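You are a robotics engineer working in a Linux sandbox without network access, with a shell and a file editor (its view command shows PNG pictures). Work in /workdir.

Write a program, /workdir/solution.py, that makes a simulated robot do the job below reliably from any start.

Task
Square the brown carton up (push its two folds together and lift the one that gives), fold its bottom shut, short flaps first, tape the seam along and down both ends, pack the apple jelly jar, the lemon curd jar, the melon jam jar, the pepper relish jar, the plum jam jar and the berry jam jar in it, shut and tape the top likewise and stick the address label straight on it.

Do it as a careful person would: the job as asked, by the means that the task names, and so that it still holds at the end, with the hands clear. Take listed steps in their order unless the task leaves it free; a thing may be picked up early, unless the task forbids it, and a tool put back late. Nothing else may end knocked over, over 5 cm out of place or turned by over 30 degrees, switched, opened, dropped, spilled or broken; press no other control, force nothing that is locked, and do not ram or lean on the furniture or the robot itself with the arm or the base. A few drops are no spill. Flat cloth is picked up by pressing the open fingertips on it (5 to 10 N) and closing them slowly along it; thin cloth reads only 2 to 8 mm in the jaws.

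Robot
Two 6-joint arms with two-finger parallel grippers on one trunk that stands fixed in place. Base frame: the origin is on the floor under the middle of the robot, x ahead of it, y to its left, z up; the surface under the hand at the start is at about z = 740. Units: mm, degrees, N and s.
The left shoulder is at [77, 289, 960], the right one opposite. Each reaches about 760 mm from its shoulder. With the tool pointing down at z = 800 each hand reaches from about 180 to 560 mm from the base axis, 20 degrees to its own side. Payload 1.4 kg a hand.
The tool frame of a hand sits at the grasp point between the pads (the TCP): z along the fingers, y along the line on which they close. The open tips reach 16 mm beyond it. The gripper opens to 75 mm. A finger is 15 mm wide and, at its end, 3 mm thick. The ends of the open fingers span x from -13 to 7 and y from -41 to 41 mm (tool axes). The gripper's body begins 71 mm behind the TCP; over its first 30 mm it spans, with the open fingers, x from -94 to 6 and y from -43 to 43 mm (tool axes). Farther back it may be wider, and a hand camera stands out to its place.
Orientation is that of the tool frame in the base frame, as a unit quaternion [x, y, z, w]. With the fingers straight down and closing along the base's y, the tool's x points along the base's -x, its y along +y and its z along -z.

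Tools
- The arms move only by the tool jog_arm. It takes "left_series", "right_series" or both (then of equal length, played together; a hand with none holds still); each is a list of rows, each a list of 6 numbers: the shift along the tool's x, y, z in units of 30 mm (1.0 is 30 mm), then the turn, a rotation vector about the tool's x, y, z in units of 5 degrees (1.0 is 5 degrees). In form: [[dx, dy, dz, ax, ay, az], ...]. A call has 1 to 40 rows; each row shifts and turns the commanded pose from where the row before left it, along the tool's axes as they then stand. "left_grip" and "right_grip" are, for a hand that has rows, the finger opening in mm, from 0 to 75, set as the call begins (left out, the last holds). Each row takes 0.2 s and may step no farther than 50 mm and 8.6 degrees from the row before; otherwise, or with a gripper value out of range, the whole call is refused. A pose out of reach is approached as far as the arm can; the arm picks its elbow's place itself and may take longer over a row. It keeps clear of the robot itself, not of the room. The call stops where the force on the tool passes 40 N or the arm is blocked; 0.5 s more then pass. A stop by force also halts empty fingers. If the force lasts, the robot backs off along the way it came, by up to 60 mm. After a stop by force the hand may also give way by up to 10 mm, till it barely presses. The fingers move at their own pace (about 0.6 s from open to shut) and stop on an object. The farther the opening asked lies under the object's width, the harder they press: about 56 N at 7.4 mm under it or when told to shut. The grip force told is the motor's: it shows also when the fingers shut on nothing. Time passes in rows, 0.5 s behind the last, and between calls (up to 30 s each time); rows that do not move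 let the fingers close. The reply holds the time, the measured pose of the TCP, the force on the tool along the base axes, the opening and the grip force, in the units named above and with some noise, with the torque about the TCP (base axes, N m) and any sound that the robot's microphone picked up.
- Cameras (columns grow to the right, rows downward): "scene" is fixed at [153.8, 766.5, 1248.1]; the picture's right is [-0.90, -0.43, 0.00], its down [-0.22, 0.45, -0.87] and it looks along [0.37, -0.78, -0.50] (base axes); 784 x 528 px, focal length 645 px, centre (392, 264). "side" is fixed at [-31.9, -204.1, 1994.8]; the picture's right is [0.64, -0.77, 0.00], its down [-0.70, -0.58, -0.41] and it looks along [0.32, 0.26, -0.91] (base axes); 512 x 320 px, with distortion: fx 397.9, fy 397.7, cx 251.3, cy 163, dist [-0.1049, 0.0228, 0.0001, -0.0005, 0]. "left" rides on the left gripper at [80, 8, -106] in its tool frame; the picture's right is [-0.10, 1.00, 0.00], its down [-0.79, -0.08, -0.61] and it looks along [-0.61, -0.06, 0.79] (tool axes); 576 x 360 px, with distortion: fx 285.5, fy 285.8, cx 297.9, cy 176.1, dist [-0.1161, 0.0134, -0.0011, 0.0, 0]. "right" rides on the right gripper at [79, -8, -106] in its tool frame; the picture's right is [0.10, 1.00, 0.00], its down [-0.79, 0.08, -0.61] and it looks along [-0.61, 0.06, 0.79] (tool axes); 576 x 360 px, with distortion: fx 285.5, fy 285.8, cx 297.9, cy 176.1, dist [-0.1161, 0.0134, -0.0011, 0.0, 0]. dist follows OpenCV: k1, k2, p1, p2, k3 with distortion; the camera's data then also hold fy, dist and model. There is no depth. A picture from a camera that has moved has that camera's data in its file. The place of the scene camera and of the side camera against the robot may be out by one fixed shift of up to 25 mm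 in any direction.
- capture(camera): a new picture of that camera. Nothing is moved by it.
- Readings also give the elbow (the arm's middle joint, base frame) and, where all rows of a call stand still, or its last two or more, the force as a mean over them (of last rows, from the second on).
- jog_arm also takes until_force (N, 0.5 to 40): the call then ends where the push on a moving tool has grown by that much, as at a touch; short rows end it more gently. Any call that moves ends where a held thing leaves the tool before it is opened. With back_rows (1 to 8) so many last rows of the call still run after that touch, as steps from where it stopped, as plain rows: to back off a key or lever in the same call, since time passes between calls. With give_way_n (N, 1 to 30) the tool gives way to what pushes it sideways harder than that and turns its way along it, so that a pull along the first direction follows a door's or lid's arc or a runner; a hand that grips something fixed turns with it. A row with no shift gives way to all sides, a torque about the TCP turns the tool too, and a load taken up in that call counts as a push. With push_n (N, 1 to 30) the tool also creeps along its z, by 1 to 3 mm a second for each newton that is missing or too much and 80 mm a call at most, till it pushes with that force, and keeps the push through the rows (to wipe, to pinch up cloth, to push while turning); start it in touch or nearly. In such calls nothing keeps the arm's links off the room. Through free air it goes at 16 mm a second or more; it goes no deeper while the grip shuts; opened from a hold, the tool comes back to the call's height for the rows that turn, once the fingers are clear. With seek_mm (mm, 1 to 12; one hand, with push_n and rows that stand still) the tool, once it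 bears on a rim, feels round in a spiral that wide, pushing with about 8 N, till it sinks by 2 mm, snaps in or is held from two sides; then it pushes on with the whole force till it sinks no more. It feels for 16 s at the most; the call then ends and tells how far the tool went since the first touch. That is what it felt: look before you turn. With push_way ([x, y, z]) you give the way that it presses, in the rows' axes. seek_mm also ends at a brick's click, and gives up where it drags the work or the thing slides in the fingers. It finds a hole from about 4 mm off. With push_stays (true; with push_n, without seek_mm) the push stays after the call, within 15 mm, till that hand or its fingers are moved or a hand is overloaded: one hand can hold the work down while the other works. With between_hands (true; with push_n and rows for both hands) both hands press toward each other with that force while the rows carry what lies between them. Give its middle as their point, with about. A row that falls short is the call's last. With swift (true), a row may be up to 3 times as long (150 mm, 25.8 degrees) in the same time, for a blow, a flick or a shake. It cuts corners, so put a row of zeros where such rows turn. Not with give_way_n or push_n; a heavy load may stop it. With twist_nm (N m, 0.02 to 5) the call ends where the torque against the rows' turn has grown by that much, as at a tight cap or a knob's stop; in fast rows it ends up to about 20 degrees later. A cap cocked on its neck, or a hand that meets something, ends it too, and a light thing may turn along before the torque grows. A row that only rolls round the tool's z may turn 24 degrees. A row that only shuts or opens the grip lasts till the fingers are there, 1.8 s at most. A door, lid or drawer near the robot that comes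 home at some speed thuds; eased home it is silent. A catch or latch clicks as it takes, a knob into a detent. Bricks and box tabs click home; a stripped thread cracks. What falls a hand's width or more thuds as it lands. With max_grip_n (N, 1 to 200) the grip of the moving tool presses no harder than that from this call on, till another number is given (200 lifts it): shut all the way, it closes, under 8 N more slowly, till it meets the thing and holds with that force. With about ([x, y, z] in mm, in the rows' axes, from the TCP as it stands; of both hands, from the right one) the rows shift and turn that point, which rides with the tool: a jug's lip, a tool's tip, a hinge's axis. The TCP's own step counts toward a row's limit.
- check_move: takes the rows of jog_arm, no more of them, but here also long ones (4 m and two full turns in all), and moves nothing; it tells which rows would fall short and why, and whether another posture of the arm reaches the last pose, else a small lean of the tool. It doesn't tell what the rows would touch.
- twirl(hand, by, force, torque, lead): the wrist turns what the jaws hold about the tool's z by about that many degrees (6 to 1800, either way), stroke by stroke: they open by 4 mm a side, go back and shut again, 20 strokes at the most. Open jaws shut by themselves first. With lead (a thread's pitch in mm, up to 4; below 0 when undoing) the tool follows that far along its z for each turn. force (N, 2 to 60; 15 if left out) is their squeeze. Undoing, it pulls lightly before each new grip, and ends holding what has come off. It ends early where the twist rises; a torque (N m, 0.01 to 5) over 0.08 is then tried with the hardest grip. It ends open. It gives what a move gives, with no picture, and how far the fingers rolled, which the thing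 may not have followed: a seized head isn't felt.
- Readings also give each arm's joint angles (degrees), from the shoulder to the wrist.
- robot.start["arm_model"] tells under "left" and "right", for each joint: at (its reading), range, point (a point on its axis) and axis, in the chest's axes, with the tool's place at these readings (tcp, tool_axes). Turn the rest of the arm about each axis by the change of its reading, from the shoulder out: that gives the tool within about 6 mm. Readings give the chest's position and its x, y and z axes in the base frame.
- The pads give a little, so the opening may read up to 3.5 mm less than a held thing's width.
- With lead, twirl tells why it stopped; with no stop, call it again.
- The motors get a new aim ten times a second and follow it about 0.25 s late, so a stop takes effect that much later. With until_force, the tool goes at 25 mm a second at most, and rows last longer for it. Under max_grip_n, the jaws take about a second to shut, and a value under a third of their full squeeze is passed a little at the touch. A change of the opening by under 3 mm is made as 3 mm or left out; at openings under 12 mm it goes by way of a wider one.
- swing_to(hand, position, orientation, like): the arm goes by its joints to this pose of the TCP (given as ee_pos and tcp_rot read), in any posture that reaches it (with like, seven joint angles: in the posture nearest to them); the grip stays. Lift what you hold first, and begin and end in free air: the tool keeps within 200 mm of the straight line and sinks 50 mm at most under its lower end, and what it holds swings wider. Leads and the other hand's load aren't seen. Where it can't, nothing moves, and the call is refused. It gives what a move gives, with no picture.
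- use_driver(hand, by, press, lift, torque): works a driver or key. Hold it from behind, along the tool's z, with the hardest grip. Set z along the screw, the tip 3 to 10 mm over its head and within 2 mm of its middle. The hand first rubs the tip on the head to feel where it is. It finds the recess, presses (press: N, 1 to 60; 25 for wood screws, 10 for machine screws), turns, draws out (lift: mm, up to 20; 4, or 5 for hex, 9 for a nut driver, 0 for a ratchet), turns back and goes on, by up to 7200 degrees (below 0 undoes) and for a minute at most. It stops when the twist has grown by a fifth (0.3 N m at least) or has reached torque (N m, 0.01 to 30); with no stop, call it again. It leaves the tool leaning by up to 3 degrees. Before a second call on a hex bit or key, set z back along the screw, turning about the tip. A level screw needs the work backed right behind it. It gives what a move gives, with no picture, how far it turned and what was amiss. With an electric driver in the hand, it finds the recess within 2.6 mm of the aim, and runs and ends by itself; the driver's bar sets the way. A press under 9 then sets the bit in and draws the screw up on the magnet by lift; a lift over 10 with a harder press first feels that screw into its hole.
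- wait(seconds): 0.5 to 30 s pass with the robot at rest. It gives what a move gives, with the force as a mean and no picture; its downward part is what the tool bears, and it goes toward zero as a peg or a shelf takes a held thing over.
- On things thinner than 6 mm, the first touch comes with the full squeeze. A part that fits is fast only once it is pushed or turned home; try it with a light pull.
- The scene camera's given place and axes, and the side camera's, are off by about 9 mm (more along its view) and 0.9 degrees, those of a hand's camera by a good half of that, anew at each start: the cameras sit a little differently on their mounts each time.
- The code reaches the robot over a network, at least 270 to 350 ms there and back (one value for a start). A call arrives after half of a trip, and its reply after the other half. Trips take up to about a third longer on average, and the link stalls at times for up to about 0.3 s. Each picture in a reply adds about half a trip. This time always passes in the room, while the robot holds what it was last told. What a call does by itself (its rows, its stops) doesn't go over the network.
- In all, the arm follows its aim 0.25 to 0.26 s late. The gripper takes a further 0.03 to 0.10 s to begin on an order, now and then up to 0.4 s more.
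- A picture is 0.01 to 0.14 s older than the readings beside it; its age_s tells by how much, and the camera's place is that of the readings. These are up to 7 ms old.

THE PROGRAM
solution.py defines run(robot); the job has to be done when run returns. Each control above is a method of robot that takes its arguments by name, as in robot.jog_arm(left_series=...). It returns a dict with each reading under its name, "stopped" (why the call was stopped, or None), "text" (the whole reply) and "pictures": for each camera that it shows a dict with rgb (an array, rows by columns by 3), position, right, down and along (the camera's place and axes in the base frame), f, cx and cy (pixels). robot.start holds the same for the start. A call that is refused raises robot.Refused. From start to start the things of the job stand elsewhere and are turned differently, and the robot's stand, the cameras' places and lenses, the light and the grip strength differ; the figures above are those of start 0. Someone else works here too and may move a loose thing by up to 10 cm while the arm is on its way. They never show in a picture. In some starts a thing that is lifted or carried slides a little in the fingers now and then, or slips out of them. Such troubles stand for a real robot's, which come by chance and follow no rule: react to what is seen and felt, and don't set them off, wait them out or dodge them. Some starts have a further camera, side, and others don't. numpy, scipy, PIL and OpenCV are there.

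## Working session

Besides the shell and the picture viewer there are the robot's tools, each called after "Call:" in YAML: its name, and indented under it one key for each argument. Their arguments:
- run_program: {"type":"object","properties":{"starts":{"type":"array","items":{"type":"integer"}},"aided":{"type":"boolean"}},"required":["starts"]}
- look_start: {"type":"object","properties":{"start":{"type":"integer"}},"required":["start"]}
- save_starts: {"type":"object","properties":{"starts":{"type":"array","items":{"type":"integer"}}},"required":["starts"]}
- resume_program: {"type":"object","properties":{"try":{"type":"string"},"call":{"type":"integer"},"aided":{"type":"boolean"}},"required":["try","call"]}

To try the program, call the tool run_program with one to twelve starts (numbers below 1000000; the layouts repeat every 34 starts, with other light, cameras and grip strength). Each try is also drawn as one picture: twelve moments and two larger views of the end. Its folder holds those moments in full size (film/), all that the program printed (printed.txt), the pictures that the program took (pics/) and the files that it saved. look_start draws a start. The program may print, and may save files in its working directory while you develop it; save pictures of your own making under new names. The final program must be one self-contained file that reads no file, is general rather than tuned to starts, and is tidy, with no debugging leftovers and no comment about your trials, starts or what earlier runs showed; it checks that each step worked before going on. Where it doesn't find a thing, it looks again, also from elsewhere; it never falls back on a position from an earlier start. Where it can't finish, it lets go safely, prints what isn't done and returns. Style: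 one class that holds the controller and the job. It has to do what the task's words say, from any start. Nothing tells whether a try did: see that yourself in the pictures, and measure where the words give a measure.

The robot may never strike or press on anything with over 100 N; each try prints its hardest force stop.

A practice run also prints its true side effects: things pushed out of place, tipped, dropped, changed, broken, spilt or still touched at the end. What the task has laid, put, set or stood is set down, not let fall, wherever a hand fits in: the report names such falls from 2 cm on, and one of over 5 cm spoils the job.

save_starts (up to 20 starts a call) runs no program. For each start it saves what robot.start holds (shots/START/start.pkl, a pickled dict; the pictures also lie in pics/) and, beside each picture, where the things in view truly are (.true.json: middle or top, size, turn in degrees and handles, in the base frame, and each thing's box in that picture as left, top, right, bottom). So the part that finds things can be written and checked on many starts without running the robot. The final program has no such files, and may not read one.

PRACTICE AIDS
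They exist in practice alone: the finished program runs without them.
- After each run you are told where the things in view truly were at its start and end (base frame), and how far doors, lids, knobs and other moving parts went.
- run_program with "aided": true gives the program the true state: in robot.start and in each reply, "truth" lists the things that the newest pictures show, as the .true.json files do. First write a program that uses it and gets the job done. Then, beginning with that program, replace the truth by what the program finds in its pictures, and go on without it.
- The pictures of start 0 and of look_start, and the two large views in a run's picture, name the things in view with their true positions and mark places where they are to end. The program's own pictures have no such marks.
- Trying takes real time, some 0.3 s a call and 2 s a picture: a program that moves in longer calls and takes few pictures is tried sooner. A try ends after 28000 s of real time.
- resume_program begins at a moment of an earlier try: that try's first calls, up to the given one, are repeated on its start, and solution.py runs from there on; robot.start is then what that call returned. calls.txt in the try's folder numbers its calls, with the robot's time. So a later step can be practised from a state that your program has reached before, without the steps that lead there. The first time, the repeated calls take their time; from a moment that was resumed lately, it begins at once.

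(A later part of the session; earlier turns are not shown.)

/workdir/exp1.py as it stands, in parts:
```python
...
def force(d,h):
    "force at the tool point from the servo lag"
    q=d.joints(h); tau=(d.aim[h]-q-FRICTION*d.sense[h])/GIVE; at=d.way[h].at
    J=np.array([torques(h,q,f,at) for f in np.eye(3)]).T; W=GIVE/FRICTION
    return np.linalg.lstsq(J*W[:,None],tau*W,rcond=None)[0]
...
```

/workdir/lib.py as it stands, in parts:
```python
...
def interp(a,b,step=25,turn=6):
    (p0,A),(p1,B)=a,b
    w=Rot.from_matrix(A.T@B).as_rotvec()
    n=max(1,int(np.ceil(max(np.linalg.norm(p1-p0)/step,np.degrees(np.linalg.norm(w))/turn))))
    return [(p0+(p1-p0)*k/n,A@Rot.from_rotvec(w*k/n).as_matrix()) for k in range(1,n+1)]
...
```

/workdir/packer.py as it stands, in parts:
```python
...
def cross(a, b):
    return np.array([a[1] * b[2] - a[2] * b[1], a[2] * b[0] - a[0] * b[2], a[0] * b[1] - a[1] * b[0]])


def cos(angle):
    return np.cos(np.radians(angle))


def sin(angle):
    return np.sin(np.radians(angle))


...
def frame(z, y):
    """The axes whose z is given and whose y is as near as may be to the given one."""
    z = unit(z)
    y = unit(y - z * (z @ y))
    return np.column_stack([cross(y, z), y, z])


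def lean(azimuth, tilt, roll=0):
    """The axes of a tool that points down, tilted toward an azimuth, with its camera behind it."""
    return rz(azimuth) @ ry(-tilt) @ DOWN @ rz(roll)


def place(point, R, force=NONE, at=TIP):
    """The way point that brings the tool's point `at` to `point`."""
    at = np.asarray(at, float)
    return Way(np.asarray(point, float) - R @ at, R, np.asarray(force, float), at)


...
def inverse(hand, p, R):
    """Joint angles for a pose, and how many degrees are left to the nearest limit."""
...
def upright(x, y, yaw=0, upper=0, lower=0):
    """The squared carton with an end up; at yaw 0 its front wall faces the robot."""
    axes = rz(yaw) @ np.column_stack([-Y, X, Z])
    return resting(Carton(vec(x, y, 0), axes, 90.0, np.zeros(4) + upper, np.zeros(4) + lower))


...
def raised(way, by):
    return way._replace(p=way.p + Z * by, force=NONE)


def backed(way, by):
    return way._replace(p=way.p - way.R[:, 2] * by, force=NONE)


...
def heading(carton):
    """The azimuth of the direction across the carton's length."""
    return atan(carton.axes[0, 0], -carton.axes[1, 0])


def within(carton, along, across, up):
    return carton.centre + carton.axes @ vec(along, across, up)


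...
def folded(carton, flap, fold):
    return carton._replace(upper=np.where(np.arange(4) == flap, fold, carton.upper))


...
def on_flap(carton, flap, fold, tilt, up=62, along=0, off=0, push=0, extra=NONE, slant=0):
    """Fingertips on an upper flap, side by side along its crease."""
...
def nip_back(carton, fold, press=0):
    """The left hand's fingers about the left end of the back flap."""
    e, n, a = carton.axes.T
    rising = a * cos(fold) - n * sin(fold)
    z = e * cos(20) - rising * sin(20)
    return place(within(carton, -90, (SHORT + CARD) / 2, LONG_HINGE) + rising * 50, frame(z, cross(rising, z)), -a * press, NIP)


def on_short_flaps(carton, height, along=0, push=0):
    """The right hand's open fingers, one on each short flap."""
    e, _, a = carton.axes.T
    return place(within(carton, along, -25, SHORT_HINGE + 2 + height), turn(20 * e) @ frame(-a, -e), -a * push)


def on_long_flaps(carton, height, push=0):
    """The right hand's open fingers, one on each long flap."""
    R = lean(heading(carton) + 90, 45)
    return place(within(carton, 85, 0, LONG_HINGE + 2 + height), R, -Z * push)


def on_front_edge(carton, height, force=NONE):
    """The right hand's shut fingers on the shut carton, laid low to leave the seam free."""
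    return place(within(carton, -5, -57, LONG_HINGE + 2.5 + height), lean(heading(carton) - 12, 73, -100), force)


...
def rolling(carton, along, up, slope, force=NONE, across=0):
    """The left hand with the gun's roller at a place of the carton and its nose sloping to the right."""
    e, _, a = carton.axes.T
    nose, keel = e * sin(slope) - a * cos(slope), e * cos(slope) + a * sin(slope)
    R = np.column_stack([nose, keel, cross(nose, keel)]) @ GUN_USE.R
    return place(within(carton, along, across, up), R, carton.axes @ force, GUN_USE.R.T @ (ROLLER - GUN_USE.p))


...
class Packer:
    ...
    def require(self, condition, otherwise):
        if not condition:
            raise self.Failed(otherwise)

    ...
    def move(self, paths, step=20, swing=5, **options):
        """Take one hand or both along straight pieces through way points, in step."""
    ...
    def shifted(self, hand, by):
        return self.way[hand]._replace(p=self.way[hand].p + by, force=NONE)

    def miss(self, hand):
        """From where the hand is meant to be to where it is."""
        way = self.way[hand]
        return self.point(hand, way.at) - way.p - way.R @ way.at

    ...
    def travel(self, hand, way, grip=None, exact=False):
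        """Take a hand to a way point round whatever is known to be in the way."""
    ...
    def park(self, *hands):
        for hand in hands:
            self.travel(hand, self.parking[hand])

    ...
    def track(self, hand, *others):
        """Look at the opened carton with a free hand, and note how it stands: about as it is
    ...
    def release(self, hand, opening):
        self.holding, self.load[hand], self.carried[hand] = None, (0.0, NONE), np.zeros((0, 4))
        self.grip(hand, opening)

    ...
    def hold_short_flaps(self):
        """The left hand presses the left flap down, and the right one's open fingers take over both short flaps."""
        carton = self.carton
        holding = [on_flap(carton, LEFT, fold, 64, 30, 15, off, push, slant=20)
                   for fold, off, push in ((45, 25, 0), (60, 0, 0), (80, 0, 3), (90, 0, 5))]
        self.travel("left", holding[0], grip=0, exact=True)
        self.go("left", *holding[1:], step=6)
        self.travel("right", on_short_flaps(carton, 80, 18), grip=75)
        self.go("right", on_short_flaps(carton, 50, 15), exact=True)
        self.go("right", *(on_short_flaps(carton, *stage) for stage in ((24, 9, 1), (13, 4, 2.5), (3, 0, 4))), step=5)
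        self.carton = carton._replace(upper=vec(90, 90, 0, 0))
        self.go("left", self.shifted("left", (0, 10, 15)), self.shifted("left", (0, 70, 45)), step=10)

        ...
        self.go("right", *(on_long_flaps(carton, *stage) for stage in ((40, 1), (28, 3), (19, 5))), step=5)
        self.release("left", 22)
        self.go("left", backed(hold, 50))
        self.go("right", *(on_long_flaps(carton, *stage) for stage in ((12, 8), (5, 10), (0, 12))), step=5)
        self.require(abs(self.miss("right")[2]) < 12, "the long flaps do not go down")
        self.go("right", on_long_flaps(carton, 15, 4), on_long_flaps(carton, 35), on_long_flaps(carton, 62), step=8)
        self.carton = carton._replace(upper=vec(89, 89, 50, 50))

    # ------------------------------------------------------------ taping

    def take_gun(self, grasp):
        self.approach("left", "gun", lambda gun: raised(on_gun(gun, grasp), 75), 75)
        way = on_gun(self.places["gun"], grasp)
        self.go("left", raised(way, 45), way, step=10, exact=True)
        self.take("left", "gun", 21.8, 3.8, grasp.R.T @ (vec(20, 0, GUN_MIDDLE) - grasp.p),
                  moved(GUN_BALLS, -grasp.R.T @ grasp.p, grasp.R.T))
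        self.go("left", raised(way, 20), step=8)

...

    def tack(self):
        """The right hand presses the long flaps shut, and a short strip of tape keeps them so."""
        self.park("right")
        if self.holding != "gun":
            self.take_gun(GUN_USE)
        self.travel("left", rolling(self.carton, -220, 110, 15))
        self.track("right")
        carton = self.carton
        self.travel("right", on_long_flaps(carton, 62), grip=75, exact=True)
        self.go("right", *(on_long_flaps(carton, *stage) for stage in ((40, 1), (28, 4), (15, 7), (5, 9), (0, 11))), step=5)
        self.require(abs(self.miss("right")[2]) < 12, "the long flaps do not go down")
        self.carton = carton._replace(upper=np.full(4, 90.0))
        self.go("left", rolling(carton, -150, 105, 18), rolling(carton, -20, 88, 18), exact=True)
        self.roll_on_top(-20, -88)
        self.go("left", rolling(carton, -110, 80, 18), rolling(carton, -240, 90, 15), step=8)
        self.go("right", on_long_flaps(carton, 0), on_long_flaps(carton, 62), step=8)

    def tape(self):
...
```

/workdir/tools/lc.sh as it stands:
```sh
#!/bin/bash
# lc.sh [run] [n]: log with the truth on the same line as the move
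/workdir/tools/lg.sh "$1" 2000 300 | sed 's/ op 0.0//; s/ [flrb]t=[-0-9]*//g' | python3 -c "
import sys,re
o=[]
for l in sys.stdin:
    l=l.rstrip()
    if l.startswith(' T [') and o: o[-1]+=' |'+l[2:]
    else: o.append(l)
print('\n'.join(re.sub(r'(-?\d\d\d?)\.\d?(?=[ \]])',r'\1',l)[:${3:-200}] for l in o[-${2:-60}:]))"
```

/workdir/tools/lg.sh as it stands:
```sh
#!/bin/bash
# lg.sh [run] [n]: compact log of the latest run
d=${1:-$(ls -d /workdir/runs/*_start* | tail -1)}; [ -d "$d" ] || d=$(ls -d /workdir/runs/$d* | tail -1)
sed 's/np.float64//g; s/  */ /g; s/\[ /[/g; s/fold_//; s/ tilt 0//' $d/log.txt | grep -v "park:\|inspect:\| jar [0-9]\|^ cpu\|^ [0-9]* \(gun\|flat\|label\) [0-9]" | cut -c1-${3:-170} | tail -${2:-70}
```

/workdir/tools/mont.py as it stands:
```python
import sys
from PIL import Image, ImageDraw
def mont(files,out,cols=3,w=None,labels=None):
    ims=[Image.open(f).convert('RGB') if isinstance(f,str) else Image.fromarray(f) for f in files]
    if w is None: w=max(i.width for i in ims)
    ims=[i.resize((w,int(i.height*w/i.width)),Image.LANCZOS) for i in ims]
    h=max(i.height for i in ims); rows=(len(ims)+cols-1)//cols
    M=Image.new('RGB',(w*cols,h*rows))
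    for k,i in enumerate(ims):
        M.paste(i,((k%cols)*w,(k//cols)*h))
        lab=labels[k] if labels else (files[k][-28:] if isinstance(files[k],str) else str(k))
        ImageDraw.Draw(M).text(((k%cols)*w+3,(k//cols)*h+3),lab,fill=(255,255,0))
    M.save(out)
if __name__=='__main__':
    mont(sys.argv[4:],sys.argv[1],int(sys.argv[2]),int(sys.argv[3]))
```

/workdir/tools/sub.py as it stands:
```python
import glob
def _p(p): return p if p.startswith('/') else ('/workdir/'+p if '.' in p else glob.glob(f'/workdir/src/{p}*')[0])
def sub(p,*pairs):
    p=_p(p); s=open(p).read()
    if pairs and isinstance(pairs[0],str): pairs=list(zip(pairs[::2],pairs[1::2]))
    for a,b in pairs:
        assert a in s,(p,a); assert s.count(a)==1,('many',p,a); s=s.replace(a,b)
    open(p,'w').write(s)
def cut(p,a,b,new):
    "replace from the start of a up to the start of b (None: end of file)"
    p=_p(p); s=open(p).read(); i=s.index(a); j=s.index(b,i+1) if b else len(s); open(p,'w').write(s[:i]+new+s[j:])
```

```bash
cd /workdir; tools/lc.sh "" 200 250 | awk 'NR>31' | sed 's/ op [0-9.]*//g; s/long_flaps//; s/ corner 87//' | cut -c1-170
```

```text
 391 :1751 r [288 11 1015] miss [-3. 3.1 -2.6] | [397 -27 865] yaw 1.4 bb=63 fb=0 lb=96 rb=96
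 393 :1751 r [290 10 979 ] miss [-1.7 2.5 -1. ] | [397 -27 865] yaw 1.4 bb=63 fb=0 lb=96 rb=96
 395 :1751 r [291 8.3 979] miss [-0.6 0.4 -0.8] | [397 -27 865] yaw 1.4 bb=63 fb=0 lb=96 rb=96
 397 :1754 r [314 7.9 982] miss [1. -0.4 2.8] l [427 63 939] miss [-4. 2. -0.7] | [397 -27 865] yaw 1.4 bb=64 fb=1 lb=96 rb=96
 399 :1754 r [322 6.6 982 ] miss [-0.5 -1.8 1.3] l [427 62 939] miss [-4. 1.9 -0.7] | [397 -27 866 ] yaw 1.4 bb=64 fb=8 lb=96 rb=96
 401 :1754 r [329 5.6 980] miss [-3.5 -2.9 1. ] l [427 63 939] miss [-3.6 1.9 -0.7] | [398 -27 866] yaw 1.7 bb=64 fb=14 lb=96 rb=96
 403 :1754 r [339 6.6 975] miss [-6.4 -2.1 -0.6] l [427 63 939] miss [-3.4 1.9 -0.6] | [398 -27 866] yaw 1.8 bb=64 fb=24 lb=96 rb=95
 405 :1754 r [357 7. 964] miss [-5.3 -2. -1.6] l [427 62 939] miss [-3.5 1.8 -0.8] | [398 -27 865] yaw 1.8 bb=64 fb=44 lb=89 rb=89
 407 :1754 r [369 7.3 950 ] miss [-5.5 -1.8 -2.4] l [427 63 939 ] miss [-3.7 2. -0.9] | [398 -27 865] yaw 1.8 bb=64 fb=62 lb=89 rb=89
 409 :1754 r [372 7.5 945] miss [-9.8 -1.7 8.2] l [427 62 938] miss [-3.6 1.7 -1.3] | [399 -27 865] yaw 1.9 bb=64 fb=66 lb=89 rb=89
 411 :1754 r [378 7.5 926] miss [-6.4 -1.7 1.5] l [427 62 938] miss [-3.5 1.8 -1.6] | [399 -28 865] yaw 1.9 corner 88 bb=64 fb=90 lb=90 rb=90
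 413 :1756 r [373 6.1 943 ] miss [-4.2 -3. -4.6] | [399 -28 865] yaw 2.0 tilt 1 corner 88 bb=64 fb=70 lb=89 rb=89
 415 :1756 r [357 6.8 966] miss [-2.5 -2.1 -2. ] | [399 -28 866 ] yaw 2.0 corner 88 bb=64 fb=48 lb=89 rb=89
 417 :1756 r [335 5.5 985] miss [-1.6 -3.1 -1.9] | [399 -28 866 ] yaw 2.0 corner 88 bb=64 fb=47 lb=89 rb=89
 419 :1758 r [402 -115 979] miss [1. -1. -2.3] | [399 -28 866 ] yaw 1.8 corner 88 bb=64 fb=47 lb=89 rb=89
 421 :1758 r [399 -114 981] miss [-2. 0.2 -0.5] | [399 -28 866 ] yaw 1.8 bb=64 fb=47 lb=89 rb=89
 423 :1758 r [401 -113 982] miss [0.3 0.6 0.9] | [399 -28 866 ] yaw 1.8 bb=64 fb=47 lb=89 rb=89
 425 :1759 r [401 -116 963] miss [-0.4 -1.6 3.6] | [399 -28 866 ] yaw 1.8 bb=64 fb=47 lb=89 rb=89
 427 :1759 r [399 -116 947] miss [-2.4 -2. -0.8] | [399 -28 865] yaw 1.9 bb=64 fb=60 lb=89 rb=89
 429 :1759 r [403 -114 944] miss [1.7 -0. 5.6] | [399 -28 865] yaw 1.9 bb=65 fb=66 lb=89 rb=89
 431 release:1448 l [427 63 933] miss [-3.9 1.9 -6.2] | [399 -28 865] yaw 1.9 bb=64 fb=70 lb=89 rb=89
 433 :1761 l [412 107 949] miss [-2.2 -0.1 2.2]
 434 :1762 r [415 -112 938 ] miss [14 1.7 6. ] | [397 -29 865] yaw 1.9 bb=60 fb=81 lb=90 rb=89
 436 :1762 r [417 -112 935] miss [16 1.8 10] | [399 -28 866 ] yaw 1.9 bb=65 fb=85 lb=90 rb=89
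 438 :1762 r [423 -112 931] miss [22 2.4 11] | [399 -29 865] yaw 1.9 bb=64 fb=90 lb=90 rb=90
 440 :1764 r [412 -114 938 ] miss [11 0.2 3. ] | [387 -31 866] yaw 0.8 bb=46 fb=82 lb=90 rb=89
 442 :1764 r [401 -116 957] miss [-0.4 -1.6 2.5]
 443 :1764 r [402 -115 981] miss [0.8 -1.2 -0.3]
 T end [384 -33 866 ] yaw 0.8 bb=37 fb=50 lb=89 rb=88
MARK 8 call 445 t 977.1
== 8 tack the bottom
 447 approach:1404 l [342 463 820] miss [0.5 -0.3 1.2]
 448 locate gun 24 True [403 443 -28] moved [-1.7 -2.7 1.2] err [5.4 -1.4 1. ]
 449 take_gun:1772 l [339 459 746] miss [-0.5 -0. 1.7]
 450 take_gun:1772 l [341 460 745 ] miss [2. 1. 0.3]
 451 take_gun:1772 l [340 459 744] miss [0.3 -0.3 0. ]
 452 take:1441 l [339 458 745 ] miss [-0. -0.8 0.2]
 452 take left gun 21 miss [-1. -1.4 -0.7]
 453 take_gun:1775 l [339 457 764] miss [-0. -1.7 -0.7] | [384 -34 866 ] yaw 0.9 bb=37 fb=50 rb=88
 455 tack:1831 l [399 189 977] miss [2.6 -1.2 1. ] | [384 -34 865] yaw 0.8 bb=37 fb=50 lb=89 rb=88 | [384 -33 866 ] yaw 0.8 corner 87 bb=37 fb=50 lb=89 rb=88 | [384 -33 8
 462 carton 36 0.7
 E 462 track [385 -34 866] yaw 1.2 corner 86 [91 91 47 37]
 T track [384 -33 866 ] yaw 0.8 bb=37 fb=50 lb=89 rb=88
 464 tack:1834 r [387 -120 983] miss [-0.1 -1.2 1.3] | [391 -33 866 ] yaw 2.7 bb=40 fb=50 lb=89 rb=88
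 466 tack:1834 r [387 -119 983] miss [0.4 -0.6 1.8] | [392 -33 866] yaw 2.8 bb=39 fb=50 lb=89 rb=88
 468 tack:1834 r [387 -119 983] miss [0.3 -0.1 1.8] | [392 -33 866 ] yaw 2.8 bb=40 fb=50 lb=89 rb=88
 470 tack:1835 r [388 -119 967] miss [1.2 -0.1 7.2] | [404 -32 870] yaw 2.8 tilt 4 bb=59 fb=50 lb=89 rb=89
 472 tack:1835 r [381 -119 945] miss [-5.6 -0.1 -2.9] | [408 -32 870] yaw 3.0 tilt 5 bb=80 fb=50 rb=89
 474 tack:1835 r [378 -121 928] miss [-9. -2.4 -6.3] | [405 -33 865] yaw 4.4 bb=90 fb=50 rb=90
 476 tack:1835 r [378 -120 928] miss [-9. -1.4 3.1] | [405 -33 865] yaw 4.4 bb=90 fb=51 rb=90
 478 tack:1835 r [379 -120 928] miss [-8.2 -1.3 8.1] | [405 -33 865] yaw 4.4 bb=90 fb=54 rb=90
 480 tack:1838 l [381 115 969] miss [-0.8 -0.8 -2. ] | [405 -33 865] yaw 4.4 bb=90 fb=54 rb=90
 482 tack:1838 l [388 -13 956] miss [2.8 0.9 2. ] | [405 -33 865] yaw 4.4 corner 88 bb=90 fb=64 rb=90
 484 tack:1838 l [384 -20 955] miss [-1.1 -6. 1.3] | [405 -33 865] yaw 4.2 corner 88 bb=90 fb=66 rb=90
 486 tack:1838 l [383 -21 955] miss [-2.2 -7.4 1.1] | [405 -33 865] yaw 4.2 corner 88 bb=90 fb=66 rb=90
 488 roll_on_top:1814 l [382 -12 928 ] miss [-2.3 1.8 -3.5] | [405 -33 865] yaw 4.2 corner 88 bb=90 fb=88 rb=90
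 490 roll_on_top:1814 l [383 -12 926 ] miss [-2.1 1.7 -2. ] | [405 -33 865] yaw 4.3 corner 88 bb=90 fb=90 rb=90
 491 feel {'left': 5.5}
 492 roll_on_top:1816 l [383 -12 926] miss [-2.1 1.3 0.1] | [405 -33 865] yaw 4.4 corner 88 bb=90 fb=90 rb=90
 494 roll_on_top:1816 l [382 49 926] miss [-1.3 -4.7 0.4] | [405 -33 865] yaw 4.4 corner 88 bb=90 fb=90 rb=90
 496 roll_on_top:1817 l [385 53 934] miss [1.7 -4.8 6.5] | [405 -33 865] yaw 4.3 corner 88 bb=90 fb=83 rb=90
 498 tack:1840 l [383 76 944] miss [0.3 0.8 -1.9] | [405 -33 865] yaw 4.3 corner 88 bb=90 fb=64 rb=90
 500 tack:1840 l [383 205 960 ] miss [2.4 -0.9 3.5] | [405 -33 865] yaw 4.3 corner 88 bb=90 fb=63 rb=90
 502 tack:1841 r [377 -119 926] miss [-9.6 -0.9 6.6] | [405 -33 865] yaw 4.2 bb=90 fb=58 rb=90
 504 tack:1841 r [384 -116 982] miss [-2.8 2.6 0.5] | [405 -32 865] yaw 4.1 bb=53 fb=53 lb=89 rb=89
 T end [405 -32 865] yaw 4.1 bb=53 fb=53 lb=89 rb=89
MARK 9 call 507 t 1083.2
== 9 tape the bottom | [405 -32 865] yaw 4.1 bb=53 fb=53 lb=89 rb=89 | [405 -32 865] yaw 4.1 corner 87 bb=53 fb=53 lb=89 rb=89
 513 carton 36 0.56
 E 513 track [406 -31 866] yaw 4.3 corner 86 [90 90 90 90]
 T track [405 -32 865] yaw 4.1 bb=53 fb=53 lb=89 rb=89
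 514 tape:1847 r [348 -29 943] miss [-0.9 2. -1.6] | [405 -32 865] yaw 4.0 bb=53 fb=53 lb=89 rb=89
 516 tape:1847 r [348 -30 946] miss [-0.4 0.8 0.7] | [405 -32 865] yaw 4.0 bb=53 fb=53 lb=89 rb=89
 518 tape:1848 r [350 -31 929] miss [0.9 -0.6 8.7] | [405 -32 865] yaw 4.0 bb=53 fb=70 lb=89 rb=89
 520 tape:1848 r [349 -31 931 ] miss [0.6 -0.7 1.8] | [405 -32 865] yaw 4.0 bb=53 fb=68 lb=89 rb=89
 521 feel {'right': -10.5}
 522 tape:1851 r [350 -30 927] miss [1. 0.6 -3. ] | [405 -32 865] yaw 4.0 bb=53 fb=77 lb=89 rb=89
 524 tape:1852 l [407 120 959] miss [-3. 1.2 -6.9] | [405 -32 865] yaw 4.0 bb=53 fb=78 lb=89 rb=89
 526 tape:1852 l [425 21 952] miss [4.1 51 -9.1] | [402 -68 865] yaw -16 bb=51 fb=78 lb=89 rb=89
 528 tape:1852 l [419 -182 970] miss [2.5 -8.7 16] | [419 -125 885] yaw -29 tilt 18 fb=66 lb=89 rb=89
 530 tape:1852 l [434 -198 962] miss [17 -25 40] | [427 -138 891] yaw -24 tilt 25 fb=74 lb=89 rb=89
 !! 532 ['left hand out of reach, approached as far as the arm can: row 3 (row 3: the arm would meet the other arm; short by 16 mm and 1.0 degrees)']
 532 TROUBLE tape the bottom a place was out of reach
 at ['tape:1852', 'go:1044', 'move:1024', 'play:1012']
 T trouble [435 -149 894] yaw -19 tilt 31 fb=87 lb=90
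```

```bash
cd /workdir; sed -n 1,45p src/60_jars.py
```

```text
    # ------------------------------------------------------------ carrying

    def take(self, hand, name, width, weight=0, centre=NONE, balls=()):
        """Shut the fingers on a thing of about that width, and from now on reckon with its load."""
        self.require(np.linalg.norm(self.miss(hand)) < 13, f"the {hand} hand's fingers did not get about the {name}")
        opening = self.grip(hand, max(width - 10, 0))
        self.require(abs(opening - width) < min(5, 0.75 * width), f"the {hand} hand missed the {name}")
        self.holding, self.load[hand], self.carried[hand] = name, (weight, centre), np.reshape(balls, (-1, 4))
        self.taken = hand, self.way[hand], opening

    def release(self, hand, opening):
        self.holding, self.load[hand], self.carried[hand] = None, (0.0, NONE), np.zeros((0, 4))
        self.grip(hand, opening)

    def set_down(self, hand, way, opening):
        """Lower what is held till something bears it, and let it go."""
        self.go(hand, raised(way, 8), step=10)
        self.load[hand] = (0.0, NONE)
        self.go(hand, raised(way, -2), step=5)
        self.release(hand, opening)

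    def strokes(self, hand, name, path, contact, opening):
        """Ways for fingertips to go with a point of a thing through places (x, y, yaw), each as far as
        it can, the longest first. Open fingers turn with the thing."""
        room, strokes = self.room(hand, opening, [name, "table"]), []
        for azimuth, tilt in product(range(-180, 180, 20), (0, 15, 28)):
            ways = (place(at * (1, 1, 0) + rz(at[2]) @ contact, lean(azimuth + at[2] * bool(opening), tilt)) for at in path)
            strokes.append(list(takewhile(lambda way: room(way, raised(way, 50)) > 8, ways)))
        return sorted(filter(len, strokes), key=lambda ways: -len(ways) - room(ways[0], ways[-1]) / 10)[:12]

    def slide(self, name, path, top, span, weight):
        """Press on top of a thing and slide it along a path: with both hands, span apart, if they
        can, else with one. Gives the place reached."""
        path = np.array(list(takewhile(lambda at: abs(at[2] - path[0, 2]) < 64, path)))
        across = rz(-(path[0, 2] + path[-1, 2]) / 2) @ Y * span / 2

        def length(pair):
            def apart(ways):
                return gap(*(self.arm(h, self.reach(h, way)[0], hand_balls(h, 0)) for h, way in zip(HANDS, ways))) > 12
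            return len(list(takewhile(apart, zip(*pair))))
        pair = max(product(*(self.strokes(h, name, path, Z * top + across * SIDE[h], 0) for h in HANDS)), key=length, default=())
        if length(pair) >= min(len(path), 6):
            strokes, opening = {hand: ways[:length(pair)] for hand, ways in zip(HANDS, pair)}, 0
        else:
```

```bash
cd /workdir; python - <<'E' && tools/go.sh "upto=10,strict=True,verbose=2,split=True" && echo ok
import sys; sys.path.insert(0,'tools')
from sub import *
cut('70','''        self.carton = carton._replace(upper=vec(90, 90, 0, 0))
        self.go("left", self.shifted''','''    # ------------------------------------------------------------ taping''','''        self.carton = folded(folded(carton, LEFT, 85), RIGHT, 85)
        self.go("left", self.shifted("left", (0, 10, 15)), self.shifted("left", (0, 70, 45)), step=10)

    def fold_front_flap(self):
        """While the left hand holds the carton, the right one leaves the short flaps and pushes the front flap down."""
        carton, hold, n = self.carton, self.way["left"], self.carton.axes[:, 1]

        def pushing(fold, push=0, off=0):
            return on_flap(carton, FRONT, fold, np.interp(fold, (0, 90), (35, 22)), 62, -30, off, push)
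        self.go("right", on_short_flaps(carton, 20), on_short_flaps(carton, 105, 15))
        self.go("right", raised(pushing(0, off=22), 38), pushing(0, off=22), grip=50, exact=True)
        ways = [pushing(*stage) for stage in ((0, 1), (8, 3), (18, 5), (30, 6), (48, 6.5), (65, 8), (80, 8), (92, 9))]
        self.move({"right": ways, "left": [hold._replace(force=hold.force - 0.8 * n * (way.force @ n)) for way in ways]}, step=6)
        reached = self.miss("right")[2] < 10
        self.go("right", pushing(70, 2), pushing(45), pushing(40, off=25), step=6)
        self.require(reached, "the front flap does not go down")
        self.carton = folded(carton, FRONT, 49)

    def fold_long_flaps(self):
        """The left hand turns the back flap over the short ones and holds the carton by it, till
        the right one has folded the front flap and holds both shut."""
        self.park("left")
        self.track("right")
        front, back = self.carton.upper[FRONT:]
        if front < 25:
            self.hold_short_flaps()
        self.nip("left", nip_back(self.carton, back))
        self.go("left", *(nip_back(self.carton, fold, fold / 28) for fold in np.linspace(back, 75, 10)), step=6)
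        self.carton = folded(self.carton, BACK, 45)
        if front < 25:
            self.fold_front_flap()
        carton = self.carton
        self.travel("right", raised(on_long_flaps(carton, 45), 28), grip=44, exact=True)
        self.go("right", *(on_long_flaps(carton, *stage) for stage in ((48, 0), (58, 3), (66, 6), (74, 8))), step=5)
        self.go("left", nip_back(carton, 75))
        self.release("left", 14)
        self.go("left", backed(self.way["left"], 50))
        self.go("right", on_long_flaps(carton, 82, 11), on_long_flaps(carton, 90, 14), step=5)
        self.carton = carton._replace(upper=vec(89, 89, 50, 50))
        self.require(abs(self.miss("right")[2]) < 9 and np.linalg.norm(self.miss("right")) < 15, "the long flaps do not go down")

''')
cut('70','''    def tack(self):''','''        self.go("left", rolling(carton, -150, 105''','''    def tack(self):
        """A short strip of tape keeps the long flaps shut when the right hand leaves them."""
        if not self.way["right"].force.any():
            self.fold_long_flaps()
        self.take_gun(GUN_USE)
        carton = self.carton
        self.travel("left", rolling(carton, -220, 110, 15))
''')
sub('70','''        self.go("right", on_long_flaps(carton, 0), on_long_flaps(carton, 62), step=8)
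''','''        self.go("right", on_long_flaps(carton, 90), raised(on_long_flaps(carton, 90), 70), step=8)
        self.carton = carton._replace(upper=np.full(4, 90.0))
''')
cut('39','''def on_long_flaps(''','''def on_front_edge''','''def on_long_flaps(carton, fold, push=0):
    """The right hand's half open fingers across the seam, one of them going with the front flap."""
    _, n, a = carton.axes.T
    point = within(carton, 85, 54 * (sin(fold) - 1) - 2 * cos(fold), LONG_HINGE + 2 + 54 * cos(fold))
    return place(point, lean(heading(carton) + 90, 45), push * (n * cos(fold) / 2 - a))


''')
E
```

```text
ok
```

Call:
resume_program:
  try: "100_start0"
  call: 345
  aided: true

```text
start 0: the program ran to its end; ended at 939 s after 70 calls; force stops 0; side effects: parcel back bottom is still touched; picture: runs/103_start0/film.png
truly, at the start (base frame, mm): brown carton middle [380.0, 230.0, 742.0], turned -90.0 degrees; apple jelly jar middle [265.0, -85.0, 761.0], turned -99.0 degrees; brown carton inside top [335.0, 230.0, 818.0], turned -90.0 degrees; lemon curd jar middle [234.0, -181.0, 761.0], turned -174.0 degrees; melon jam jar middle [347.0, -85.0, 761.0], turned -81.0 degrees; pepper relish jar middle [356.0, -225.0, 761.0], turned -9.0 degrees; plum jam jar middle [450.0, -66.0, 761.0], turned -143.0 degrees; berry jam jar middle [552.0, 11.0, 761.0], turned 52.0 degrees; address label middle [550.0, -160.0, 815.0], turned -90.0 degrees; brown carton back bottom flap middle [291.0, 80.0, 751.0], turned to 0.0 degrees (shut 90.0, open 0.0); brown carton back wall middle [380.0, 80.0, 751.0], turned to 178.0 degrees (shut 90.0, open 0.0); brown carton right bottom flap middle [295.0, 50.0, 744.0], turned to -0.0 degrees (shut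 90.0, open 0.0); brown carton right wall middle [380.0, 50.0, 744.0], turned to 2.0 degrees (shut 90.0, open 0.0); brown carton front bottom flap middle [291.0, 230.0, 742.0], turned to 0.0 degrees (shut 90.0, open 0.0); brown carton back top flap middle [469.0, 80.0, 751.0], turned to 0.0 degrees (shut 90.0, open 0.0); brown carton left bottom flap middle [295.0, 260.0, 748.0], turned to 0.0 degrees (shut 90.0, open 0.0)
truly, at the end (base frame, mm): brown carton middle [325.0, -29.0, 866.0], turned -88.0 degrees; apple jelly jar middle [366.0, -499.0, 761.0], turned 151.0 degrees; brown carton inside top [402.0, -27.0, 911.0], turned -88.0 degrees; lemon curd jar middle [443.0, -419.0, 761.0], turned 96.0 degrees; melon jam jar middle [363.0, -413.0, 761.0], turned -131.0 degrees; pepper relish jar middle [286.0, -572.0, 761.0], turned -38.0 degrees; plum jam jar middle [279.0, -496.0, 761.0], turned 86.0 degrees; berry jam jar middle [281.0, -402.0, 761.0], turned 62.0 degrees; address label middle [550.0, -160.0, 815.0], turned -90.0 degrees; brown carton left bottom flap middle [398.0, 39.0, 914.0], turned to 88.4 degrees (shut 90.0, open 0.0); brown carton front bottom flap middle [349.0, -29.0, 947.0], turned to 39.4 degrees (shut 90.0, open 0.0); brown carton left wall middle [398.0, 77.0, 866.0], turned to 87.5 degrees (shut 90.0, open 0.0); brown carton back bottom flap middle [442.0, -32.0, 927.0], turned to 75.2 degrees (shut 90.0, open 0.0); brown carton back wall middle [479.0, -30.0, 866.0], turned to 92.5 degrees (shut 90.0, open 0.0); brown carton right bottom flap middle [406.0, -99.0, 914.0], turned to 89.3 degrees (shut 90.0, open 0.0); brown carton left top flap middle [398.0, 77.0, 782.0], turned to -0.2 degrees (shut 90.0, open 0.0)
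truly, parts that move: brown carton back bottom flap turns from 90 (shut) to 0 (open) degrees: 0 at the start, 0 to 75.3 on the way, 75.2 at the end; brown carton back wall turns from 90 (shut) to 0 (open) degrees: 178 at the start, 92.4 to 178 on the way, 92.5 at the end; brown carton right bottom flap turns from 90 (shut) to 0 (open) degrees: -0 at the start, -0 to 97.1 on the way, 89.3 at the end; brown carton right wall turns from 90 (shut) to 0 (open) degrees: 2 at the start, 2 to 87.4 on the way, 87.4 at the end; brown carton front bottom flap turns from 90 (shut) to 0 (open) degrees: 0 at the start, -0.6 to 73.7 on the way, 39.4 at the end; brown carton back top flap turns from 90 (shut) to 0 (open) degrees: 0 at the start, 0 to 0 on the way, 0 at the end; brown carton left bottom flap turns from 90 (shut) to 0 (open) degrees: 0 at the start, 0 to 108.2 on the way, 88.4 at the end; brown carton left wall turns from 90 (shut) to 0 (open) degrees: 87.4 at the start, 87.4 to 87.6 on the way, 87.5 at the end
```

```bash
cd /workdir; tools/lc.sh "" 200 250 | awk 'NR>28' | sed 's/ op [0-9.]*//g; s/long_flaps//; s/ corner 87//g; s/ lb=[89][90] rb=[89][90]//g' | cut -c1-150
```

```text
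 381 :1762 l [450 64 962] miss [-3.6 2.9 -0.5] | [398 -28 866 ] yaw 1.6 bb=24 fb=0 lb=98 rb=97
 383 :1762 l [444 64 958] miss [-3.5 2.7 -0.4] | [398 -28 866 ] yaw 1.6 bb=33 fb=0 lb=98 rb=97
 385 :1762 l [438 64 954] miss [-3.4 2.9 -0.4] | [398 -28 866 ] yaw 1.6 bb=41 fb=0 lb=98 rb=97
 387 :1762 l [433 64 949] miss [-3.6 2.9 -0.1] | [398 -27 866 ] yaw 1.6 bb=49 fb=0 lb=98 rb=97
 389 :1762 l [429 64 943] miss [-3.8 3. -0.3] | [398 -27 865] yaw 1.6 bb=58 fb=0 lb=98 rb=97
 391 :1762 l [426 64 937] miss [-3.7 3.1 -0.2] | [398 -27 866 ] yaw 1.6 bb=66 fb=0 lb=98 rb=97
 393 :1762 l [424 64 931] miss [-3.6 3.5 0.4] | [398 -27 865] yaw 1.7 bb=74 fb=0 lb=98 rb=97
 395 front_flap:1744 r [375 -28 933] miss [0.7 0.7 -2.5] | [398 -27 866 ] yaw 1.7 bb=74 fb=0 lb=98 rb=97
 397 front_flap:1744 r [375 -45 1024] miss [-0.2 -0.9 3.1] | [398 -27 865] yaw 1.8 bb=74 fb=0 lb=97 rb=97
 399 front_flap:1745 r [290 6.2 1017] miss [-1.7 3. -0.7] | [398 -27 865] yaw 2.0 bb=74 fb=0 lb=97 rb=97
 401 front_flap:1745 r [291 6. 980] miss [-0.7 2.8 0.1] | [398 -27 866 ] yaw 2.0 bb=74 fb=0 lb=97 rb=97
 403 front_flap:1745 r [290 3.3 979] miss [-1.5 0.1 -0.4] | [398 -27 866 ] yaw 2.0 bb=74 fb=0 lb=97 rb=96
 405 front_flap:1745 r [292 3.5 980] miss [0.9 0.3 0.5] | [398 -27 865] yaw 2.0 bb=74 fb=0 lb=97 rb=96
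 407 front_flap:1747 r [378 5. 940] miss [-6.3 0.5 15] l [422 64 929] miss [-5.1 3. -1.1] | [398 -27 865] yaw 2.1 corner 88 bb=75 fb=74
 409 front_flap:1749 r [375 3.6 941] miss [-2.3 -0.8 -6. ] | [398 -27 865] yaw 2.3 corner 88 bb=75 fb=72
 411 front_flap:1749 r [357 3.4 967] miss [-2.4 -0.8 -1.1] | [398 -27 865] yaw 2.4 corner 88 bb=75 fb=43 lb=88 rb=89
 413 front_flap:1749 r [335 1.4 983] miss [-1.1 -2.4 -3.5] | [398 -27 865] yaw 2.3 corner 88 bb=75 fb=40 lb=88 rb=89
 414 TROUBLE fold the bottom's long flaps the front flap does not go down
 at [':1765', 'fold_front_flap:1750', 'require:924']
 T trouble [398 -27 865] yaw 2.3 corner 88 bb=75 fb=39 lb=88 rb=89
```

```bash
cd /workdir; ls runs/103_start0/pics | grep -v json | grep -v scene; ls runs/103_start0/film; ls runs/101_start0/pics | grep -v json | tail -4; tail -5 runs/103_start0/calls.txt
```

```text
401_right.png
00_826s.png
01_856s.png
02_873s.png
03_893s.png
04_897s.png
05_904s.png
06_908s.png
07_914s.png
08_919s.png
09_930s.png
10_935s.png
11_939s.png
461_scene.png
463_scene.png
465_scene.png
466_scene.png
411 934.9 s jog_arm
412 935.2 s capture
413 937.8 s jog_arm
414 938.2 s capture
415 938.8 s capture
```

```bash
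cd /workdir; cat > solution.py <<'E'
def run(robot):
    for c in ('left','right','scene'): robot.capture(camera=c)
E
```

```text
(no output)
```

Call:
resume_program:
  try: "103_start0"
  call: 407
  aided: true

```text
start 0: the program ran to its end; ended at 932 s after 3 calls; force stops 0; side effects: parcel back bottom is still touched; parcel front bottom is still touched; picture: runs/104_start0/film.png
truly, at the start (base frame, mm): brown carton middle [380.0, 230.0, 742.0], turned -90.0 degrees; apple jelly jar middle [265.0, -85.0, 761.0], turned -99.0 degrees; brown carton inside top [335.0, 230.0, 818.0], turned -90.0 degrees; lemon curd jar middle [234.0, -181.0, 761.0], turned -174.0 degrees; melon jam jar middle [347.0, -85.0, 761.0], turned -81.0 degrees; pepper relish jar middle [356.0, -225.0, 761.0], turned -9.0 degrees; plum jam jar middle [450.0, -66.0, 761.0], turned -143.0 degrees; berry jam jar middle [552.0, 11.0, 761.0], turned 52.0 degrees; address label middle [550.0, -160.0, 815.0], turned -90.0 degrees; brown carton back bottom flap middle [291.0, 80.0, 751.0], turned to 0.0 degrees (shut 90.0, open 0.0); brown carton back wall middle [380.0, 80.0, 751.0], turned to 178.0 degrees (shut 90.0, open 0.0); brown carton right bottom flap middle [295.0, 50.0, 744.0], turned to -0.0 degrees (shut 90.0, open 0.0); brown carton right wall middle [380.0, 50.0, 744.0], turned to 2.0 degrees (shut 90.0, open 0.0); brown carton front bottom flap middle [291.0, 230.0, 742.0], turned to 0.0 degrees (shut 90.0, open 0.0); brown carton back top flap middle [469.0, 80.0, 751.0], turned to 0.0 degrees (shut 90.0, open 0.0); brown carton left bottom flap middle [295.0, 260.0, 748.0], turned to 0.0 degrees (shut 90.0, open 0.0)
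truly, at the end (base frame, mm): brown carton middle [325.0, -29.0, 866.0], turned -88.0 degrees; apple jelly jar middle [366.0, -499.0, 761.0], turned 151.0 degrees; brown carton inside top [402.0, -27.0, 911.0], turned -88.0 degrees; lemon curd jar middle [443.0, -419.0, 761.0], turned 96.0 degrees; melon jam jar middle [363.0, -413.0, 761.0], turned -131.0 degrees; pepper relish jar middle [286.0, -572.0, 761.0], turned -38.0 degrees; plum jam jar middle [279.0, -496.0, 761.0], turned 86.0 degrees; berry jam jar middle [281.0, -402.0, 761.0], turned 62.0 degrees; address label middle [550.0, -160.0, 815.0], turned -90.0 degrees; brown carton front bottom flap middle [361.0, -28.0, 928.0], turned to 73.8 degrees (shut 90.0, open 0.0); brown carton left bottom flap middle [398.0, 39.0, 914.0], turned to 89.3 degrees (shut 90.0, open 0.0); brown carton left wall middle [398.0, 77.0, 866.0], turned to 87.6 degrees (shut 90.0, open 0.0); brown carton back bottom flap middle [442.0, -32.0, 927.0], turned to 75.4 degrees (shut 90.0, open 0.0); brown carton right bottom flap middle [405.0, -99.0, 914.0], turned to 89.3 degrees (shut 90.0, open 0.0); brown carton back wall middle [479.0, -30.0, 866.0], turned to 92.4 degrees (shut 90.0, open 0.0); brown carton left top flap middle [398.0, 77.0, 781.0], turned to -0.2 degrees (shut 90.0, open 0.0)
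truly, parts that move: brown carton back bottom flap turns from 90 (shut) to 0 (open) degrees: 0 at the start, 0 to 75.4 on the way, 75.4 at the end; brown carton back wall turns from 90 (shut) to 0 (open) degrees: 178 at the start, 92.4 to 178 on the way, 92.4 at the end; brown carton right bottom flap turns from 90 (shut) to 0 (open) degrees: -0 at the start, -0 to 97.1 on the way, 89.3 at the end; brown carton right wall turns from 90 (shut) to 0 (open) degrees: 2 at the start, 2 to 87.4 on the way, 87.4 at the end; brown carton front bottom flap turns from 90 (shut) to 0 (open) degrees: 0 at the start, -0.6 to 73.8 on the way, 73.8 at the end; brown carton back top flap turns from 90 (shut) to 0 (open) degrees: 0 at the start, 0 to 0 on the way, 0 at the end; brown carton left bottom flap turns from 90 (shut) to 0 (open) degrees: 0 at the start, 0 to 108.2 on the way, 89.3 at the end; brown carton left wall turns from 90 (shut) to 0 (open) degrees: 87.4 at the start, 87.4 to 87.6 on the way, 87.6 at the end
```

```bash
cd /workdir; ls runs/104_start0/pics/*.png | tail -4; python tools/mont.py tmp/m.png 2 700 $(ls runs/104_start0/pics/*.png | tail -3)
```

```text
runs/104_start0/pics/463_left.png
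runs/104_start0/pics/464_right.png
runs/104_start0/pics/465_scene.png
```

View /workdir/tmp/m.png

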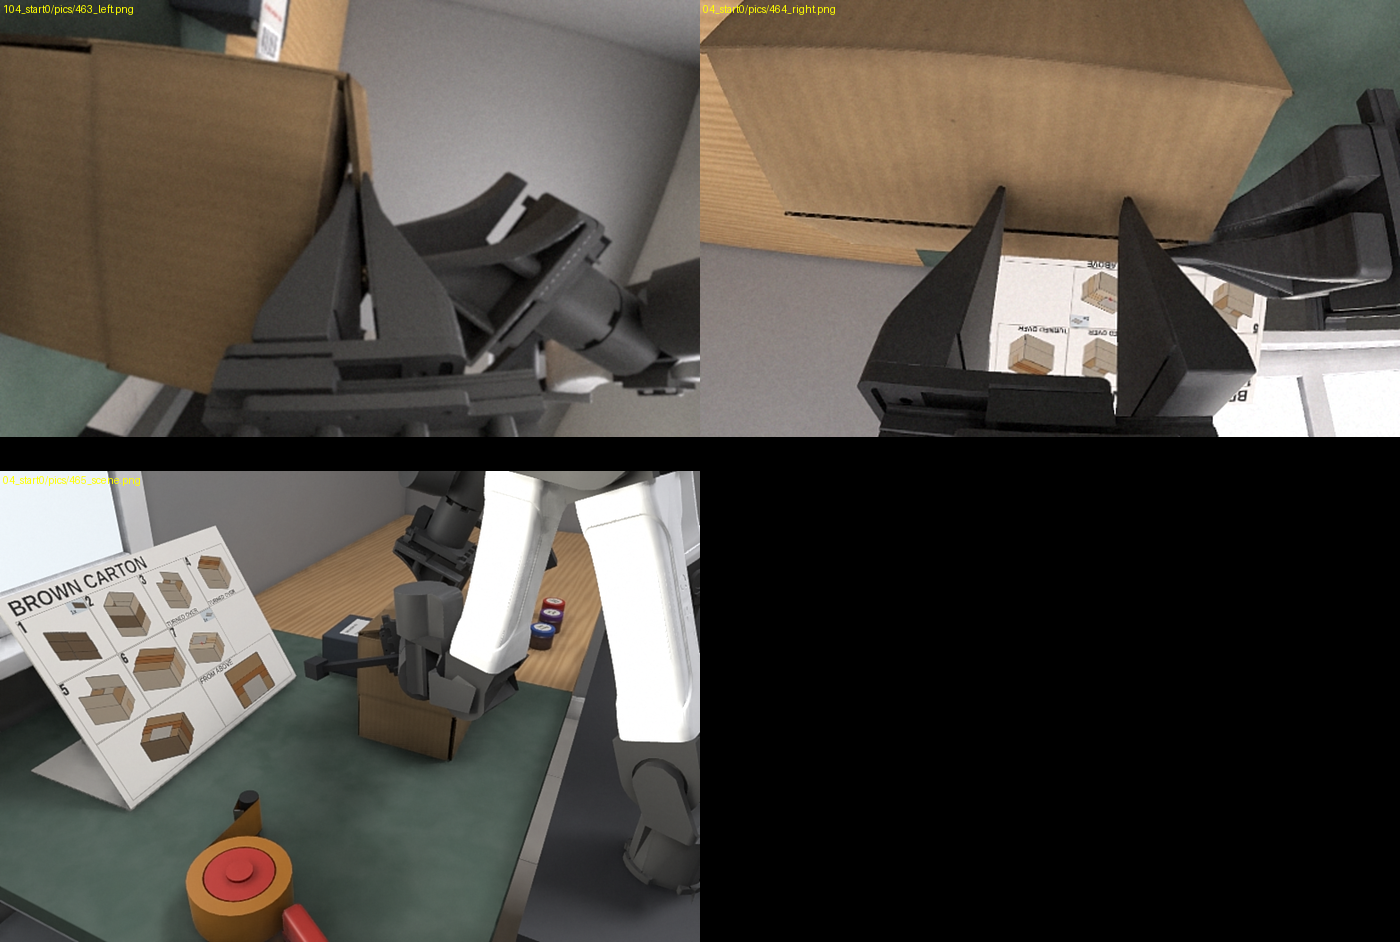

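```bash
cd /workdir; python - <<'E' && tools/go.sh "upto=10,strict=True,verbose=2,split=True" && echo ok
import sys; sys.path.insert(0,'tools')
from sub import *
sub('39','''    z = e * cos(20) - rising * sin(20)''','''    z = e * cos(28) - rising * sin(28)''','''rising * 50, frame(z, cross(rising, z)), -a * press''','''rising * 50, frame(z, cross(z, rising)), -a * press''',
'''about the left end of the back flap."""''','''about the left end of the back flap, with their flat sides toward the seam."""''')
E
python - <<'E'
import sys; sys.path.insert(0,'/workdir')
from packer import *
np.set_printoptions(precision=0,suppress=True,linewidth=200)
for x in (380,415,450):
  for yaw in (-4,4):
    c=upright(x,-25,yaw)
    print(x,yaw,[(round(inverse('left',*w[:2])[1])) for w in (backed(nip_back(c,0),45),nip_back(c,0),nip_back(c,40),nip_back(c,75),backed(nip_back(c,75),50))],inverse('left',*backed(nip_back(c,0),45)[:2])[0])
E
```

```text
ok
380 -4 [26, 17, 19, 21, 23] [ 4. 36. 83. 62. 28. 90.]
380 4 [14, 3, 10, 13, 13] [  3.  24. 102.  42.  29. 104.]
415 -4 [20, 18, 20, 25, 25] [ 4. 45. 68. 68. 28. 89.]
415 4 [14, 4, 11, 18, 18] [  2.  31.  91.  46.  29. 104.]
450 -4 [10, 17, 21, 26, 24] [ 3. 56. 48. 78. 28. 89.]
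450 4 [15, 5, 12, 23, 22] [  2.  39.  78.  51.  29. 103.]
```

```bash
cd /workdir; python - <<'E' && tools/go.sh "upto=10,strict=True,verbose=2,split=True" && echo ok
import sys; sys.path.insert(0,'tools')
from sub import *
sub('70','''        front, back = self.carton.upper[FRONT:]''','''        front, back = np.maximum(self.carton.upper[FRONT:], 6)''','''np.linspace(back, 75, 10)''','''np.linspace(back, 75, 7)''')
E
```

```text
ok
```

Call:
resume_program:
  try: "100_start0"
  call: 345
  aided: true

```text
start 0: the program ran to its end; ended at 1069 s after 151 calls; force stops 0; side effects: parcel front bottom is still touched; parcel gun is still touched; picture: runs/105_start0/film.png
truly, at the start (base frame, mm): brown carton middle [380.0, 230.0, 742.0], turned -90.0 degrees; apple jelly jar middle [265.0, -85.0, 761.0], turned -99.0 degrees; brown carton inside top [335.0, 230.0, 818.0], turned -90.0 degrees; lemon curd jar middle [234.0, -181.0, 761.0], turned -174.0 degrees; melon jam jar middle [347.0, -85.0, 761.0], turned -81.0 degrees; pepper relish jar middle [356.0, -225.0, 761.0], turned -9.0 degrees; plum jam jar middle [450.0, -66.0, 761.0], turned -143.0 degrees; berry jam jar middle [552.0, 11.0, 761.0], turned 52.0 degrees; address label middle [550.0, -160.0, 815.0], turned -90.0 degrees; brown carton back bottom flap middle [291.0, 80.0, 751.0], turned to 0.0 degrees (shut 90.0, open 0.0); brown carton back wall middle [380.0, 80.0, 751.0], turned to 178.0 degrees (shut 90.0, open 0.0); brown carton right bottom flap middle [295.0, 50.0, 744.0], turned to -0.0 degrees (shut 90.0, open 0.0); brown carton right wall middle [380.0, 50.0, 744.0], turned to 2.0 degrees (shut 90.0, open 0.0); brown carton front bottom flap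 middle [291.0, 230.0, 742.0], turned to 0.0 degrees (shut 90.0, open 0.0); brown carton back top flap middle [469.0, 80.0, 751.0], turned to 0.0 degrees (shut 90.0, open 0.0); brown carton left bottom flap middle [295.0, 260.0, 748.0], turned to 0.0 degrees (shut 90.0, open 0.0)
truly, at the end (base frame, mm): brown carton middle [328.0, -30.0, 866.0], turned -88.0 degrees; apple jelly jar middle [366.0, -499.0, 761.0], turned 151.0 degrees; brown carton inside top [405.0, -28.0, 911.0], turned -88.0 degrees; lemon curd jar middle [443.0, -419.0, 761.0], turned 96.0 degrees; melon jam jar middle [363.0, -413.0, 761.0], turned -131.0 degrees; pepper relish jar middle [286.0, -572.0, 761.0], turned -38.0 degrees; plum jam jar middle [279.0, -496.0, 761.0], turned 86.0 degrees; berry jam jar middle [281.0, -402.0, 761.0], turned 62.0 degrees; address label middle [550.0, -160.0, 815.0], turned -90.0 degrees; brown carton front bottom flap middle [366.0, -29.0, 917.0], turned to 90.1 degrees (shut 90.0, open 0.0); red tape gun middle [413.0, -192.0, 1046.0], turned -88.0 degrees; brown carton left bottom flap middle [402.0, 37.0, 913.0], turned to 89.8 degrees (shut 90.0, open 0.0); brown carton right bottom flap middle [408.0, -100.0, 913.0], turned to 89.8 degrees (shut 90.0, open 0.0); brown carton back bottom flap middle [444.0, -34.0, 917.0], turned to 90.0 degrees (shut 90.0, open 0.0); brown carton left wall middle [402.0, 75.0, 866.0], turned to 87.4 degrees (shut 90.0, open 0.0); brown carton right wall middle [408.0, -138.0, 866.0], turned to 87.4 degrees (shut 90.0, open 0.0)
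truly, parts that move: brown carton back bottom flap turns from 90 (shut) to 0 (open) degrees: 0 at the start, 0 to 90.3 on the way, 90 at the end; brown carton back wall turns from 90 (shut) to 0 (open) degrees: 178 at the start, 92.6 to 178 on the way, 92.6 at the end; brown carton right bottom flap turns from 90 (shut) to 0 (open) degrees: -0 at the start, -0 to 97.8 on the way, 89.8 at the end; brown carton right wall turns from 90 (shut) to 0 (open) degrees: 2 at the start, 2 to 87.4 on the way, 87.4 at the end; brown carton front bottom flap turns from 90 (shut) to 0 (open) degrees: 0 at the start, -0.6 to 90.3 on the way, 90.1 at the end; brown carton back top flap turns from 90 (shut) to 0 (open) degrees: 0 at the start, 0 to 0 on the way, 0 at the end; brown carton left bottom flap turns from 90 (shut) to 0 (open) degrees: 0 at the start, 0 to 108.7 on the way, 89.8 at the end; brown carton left wall turns from 90 (shut) to 0 (open) degrees: 87.4 at the start, 87.4 to 87.4 on the way, 87.4 at the end
```

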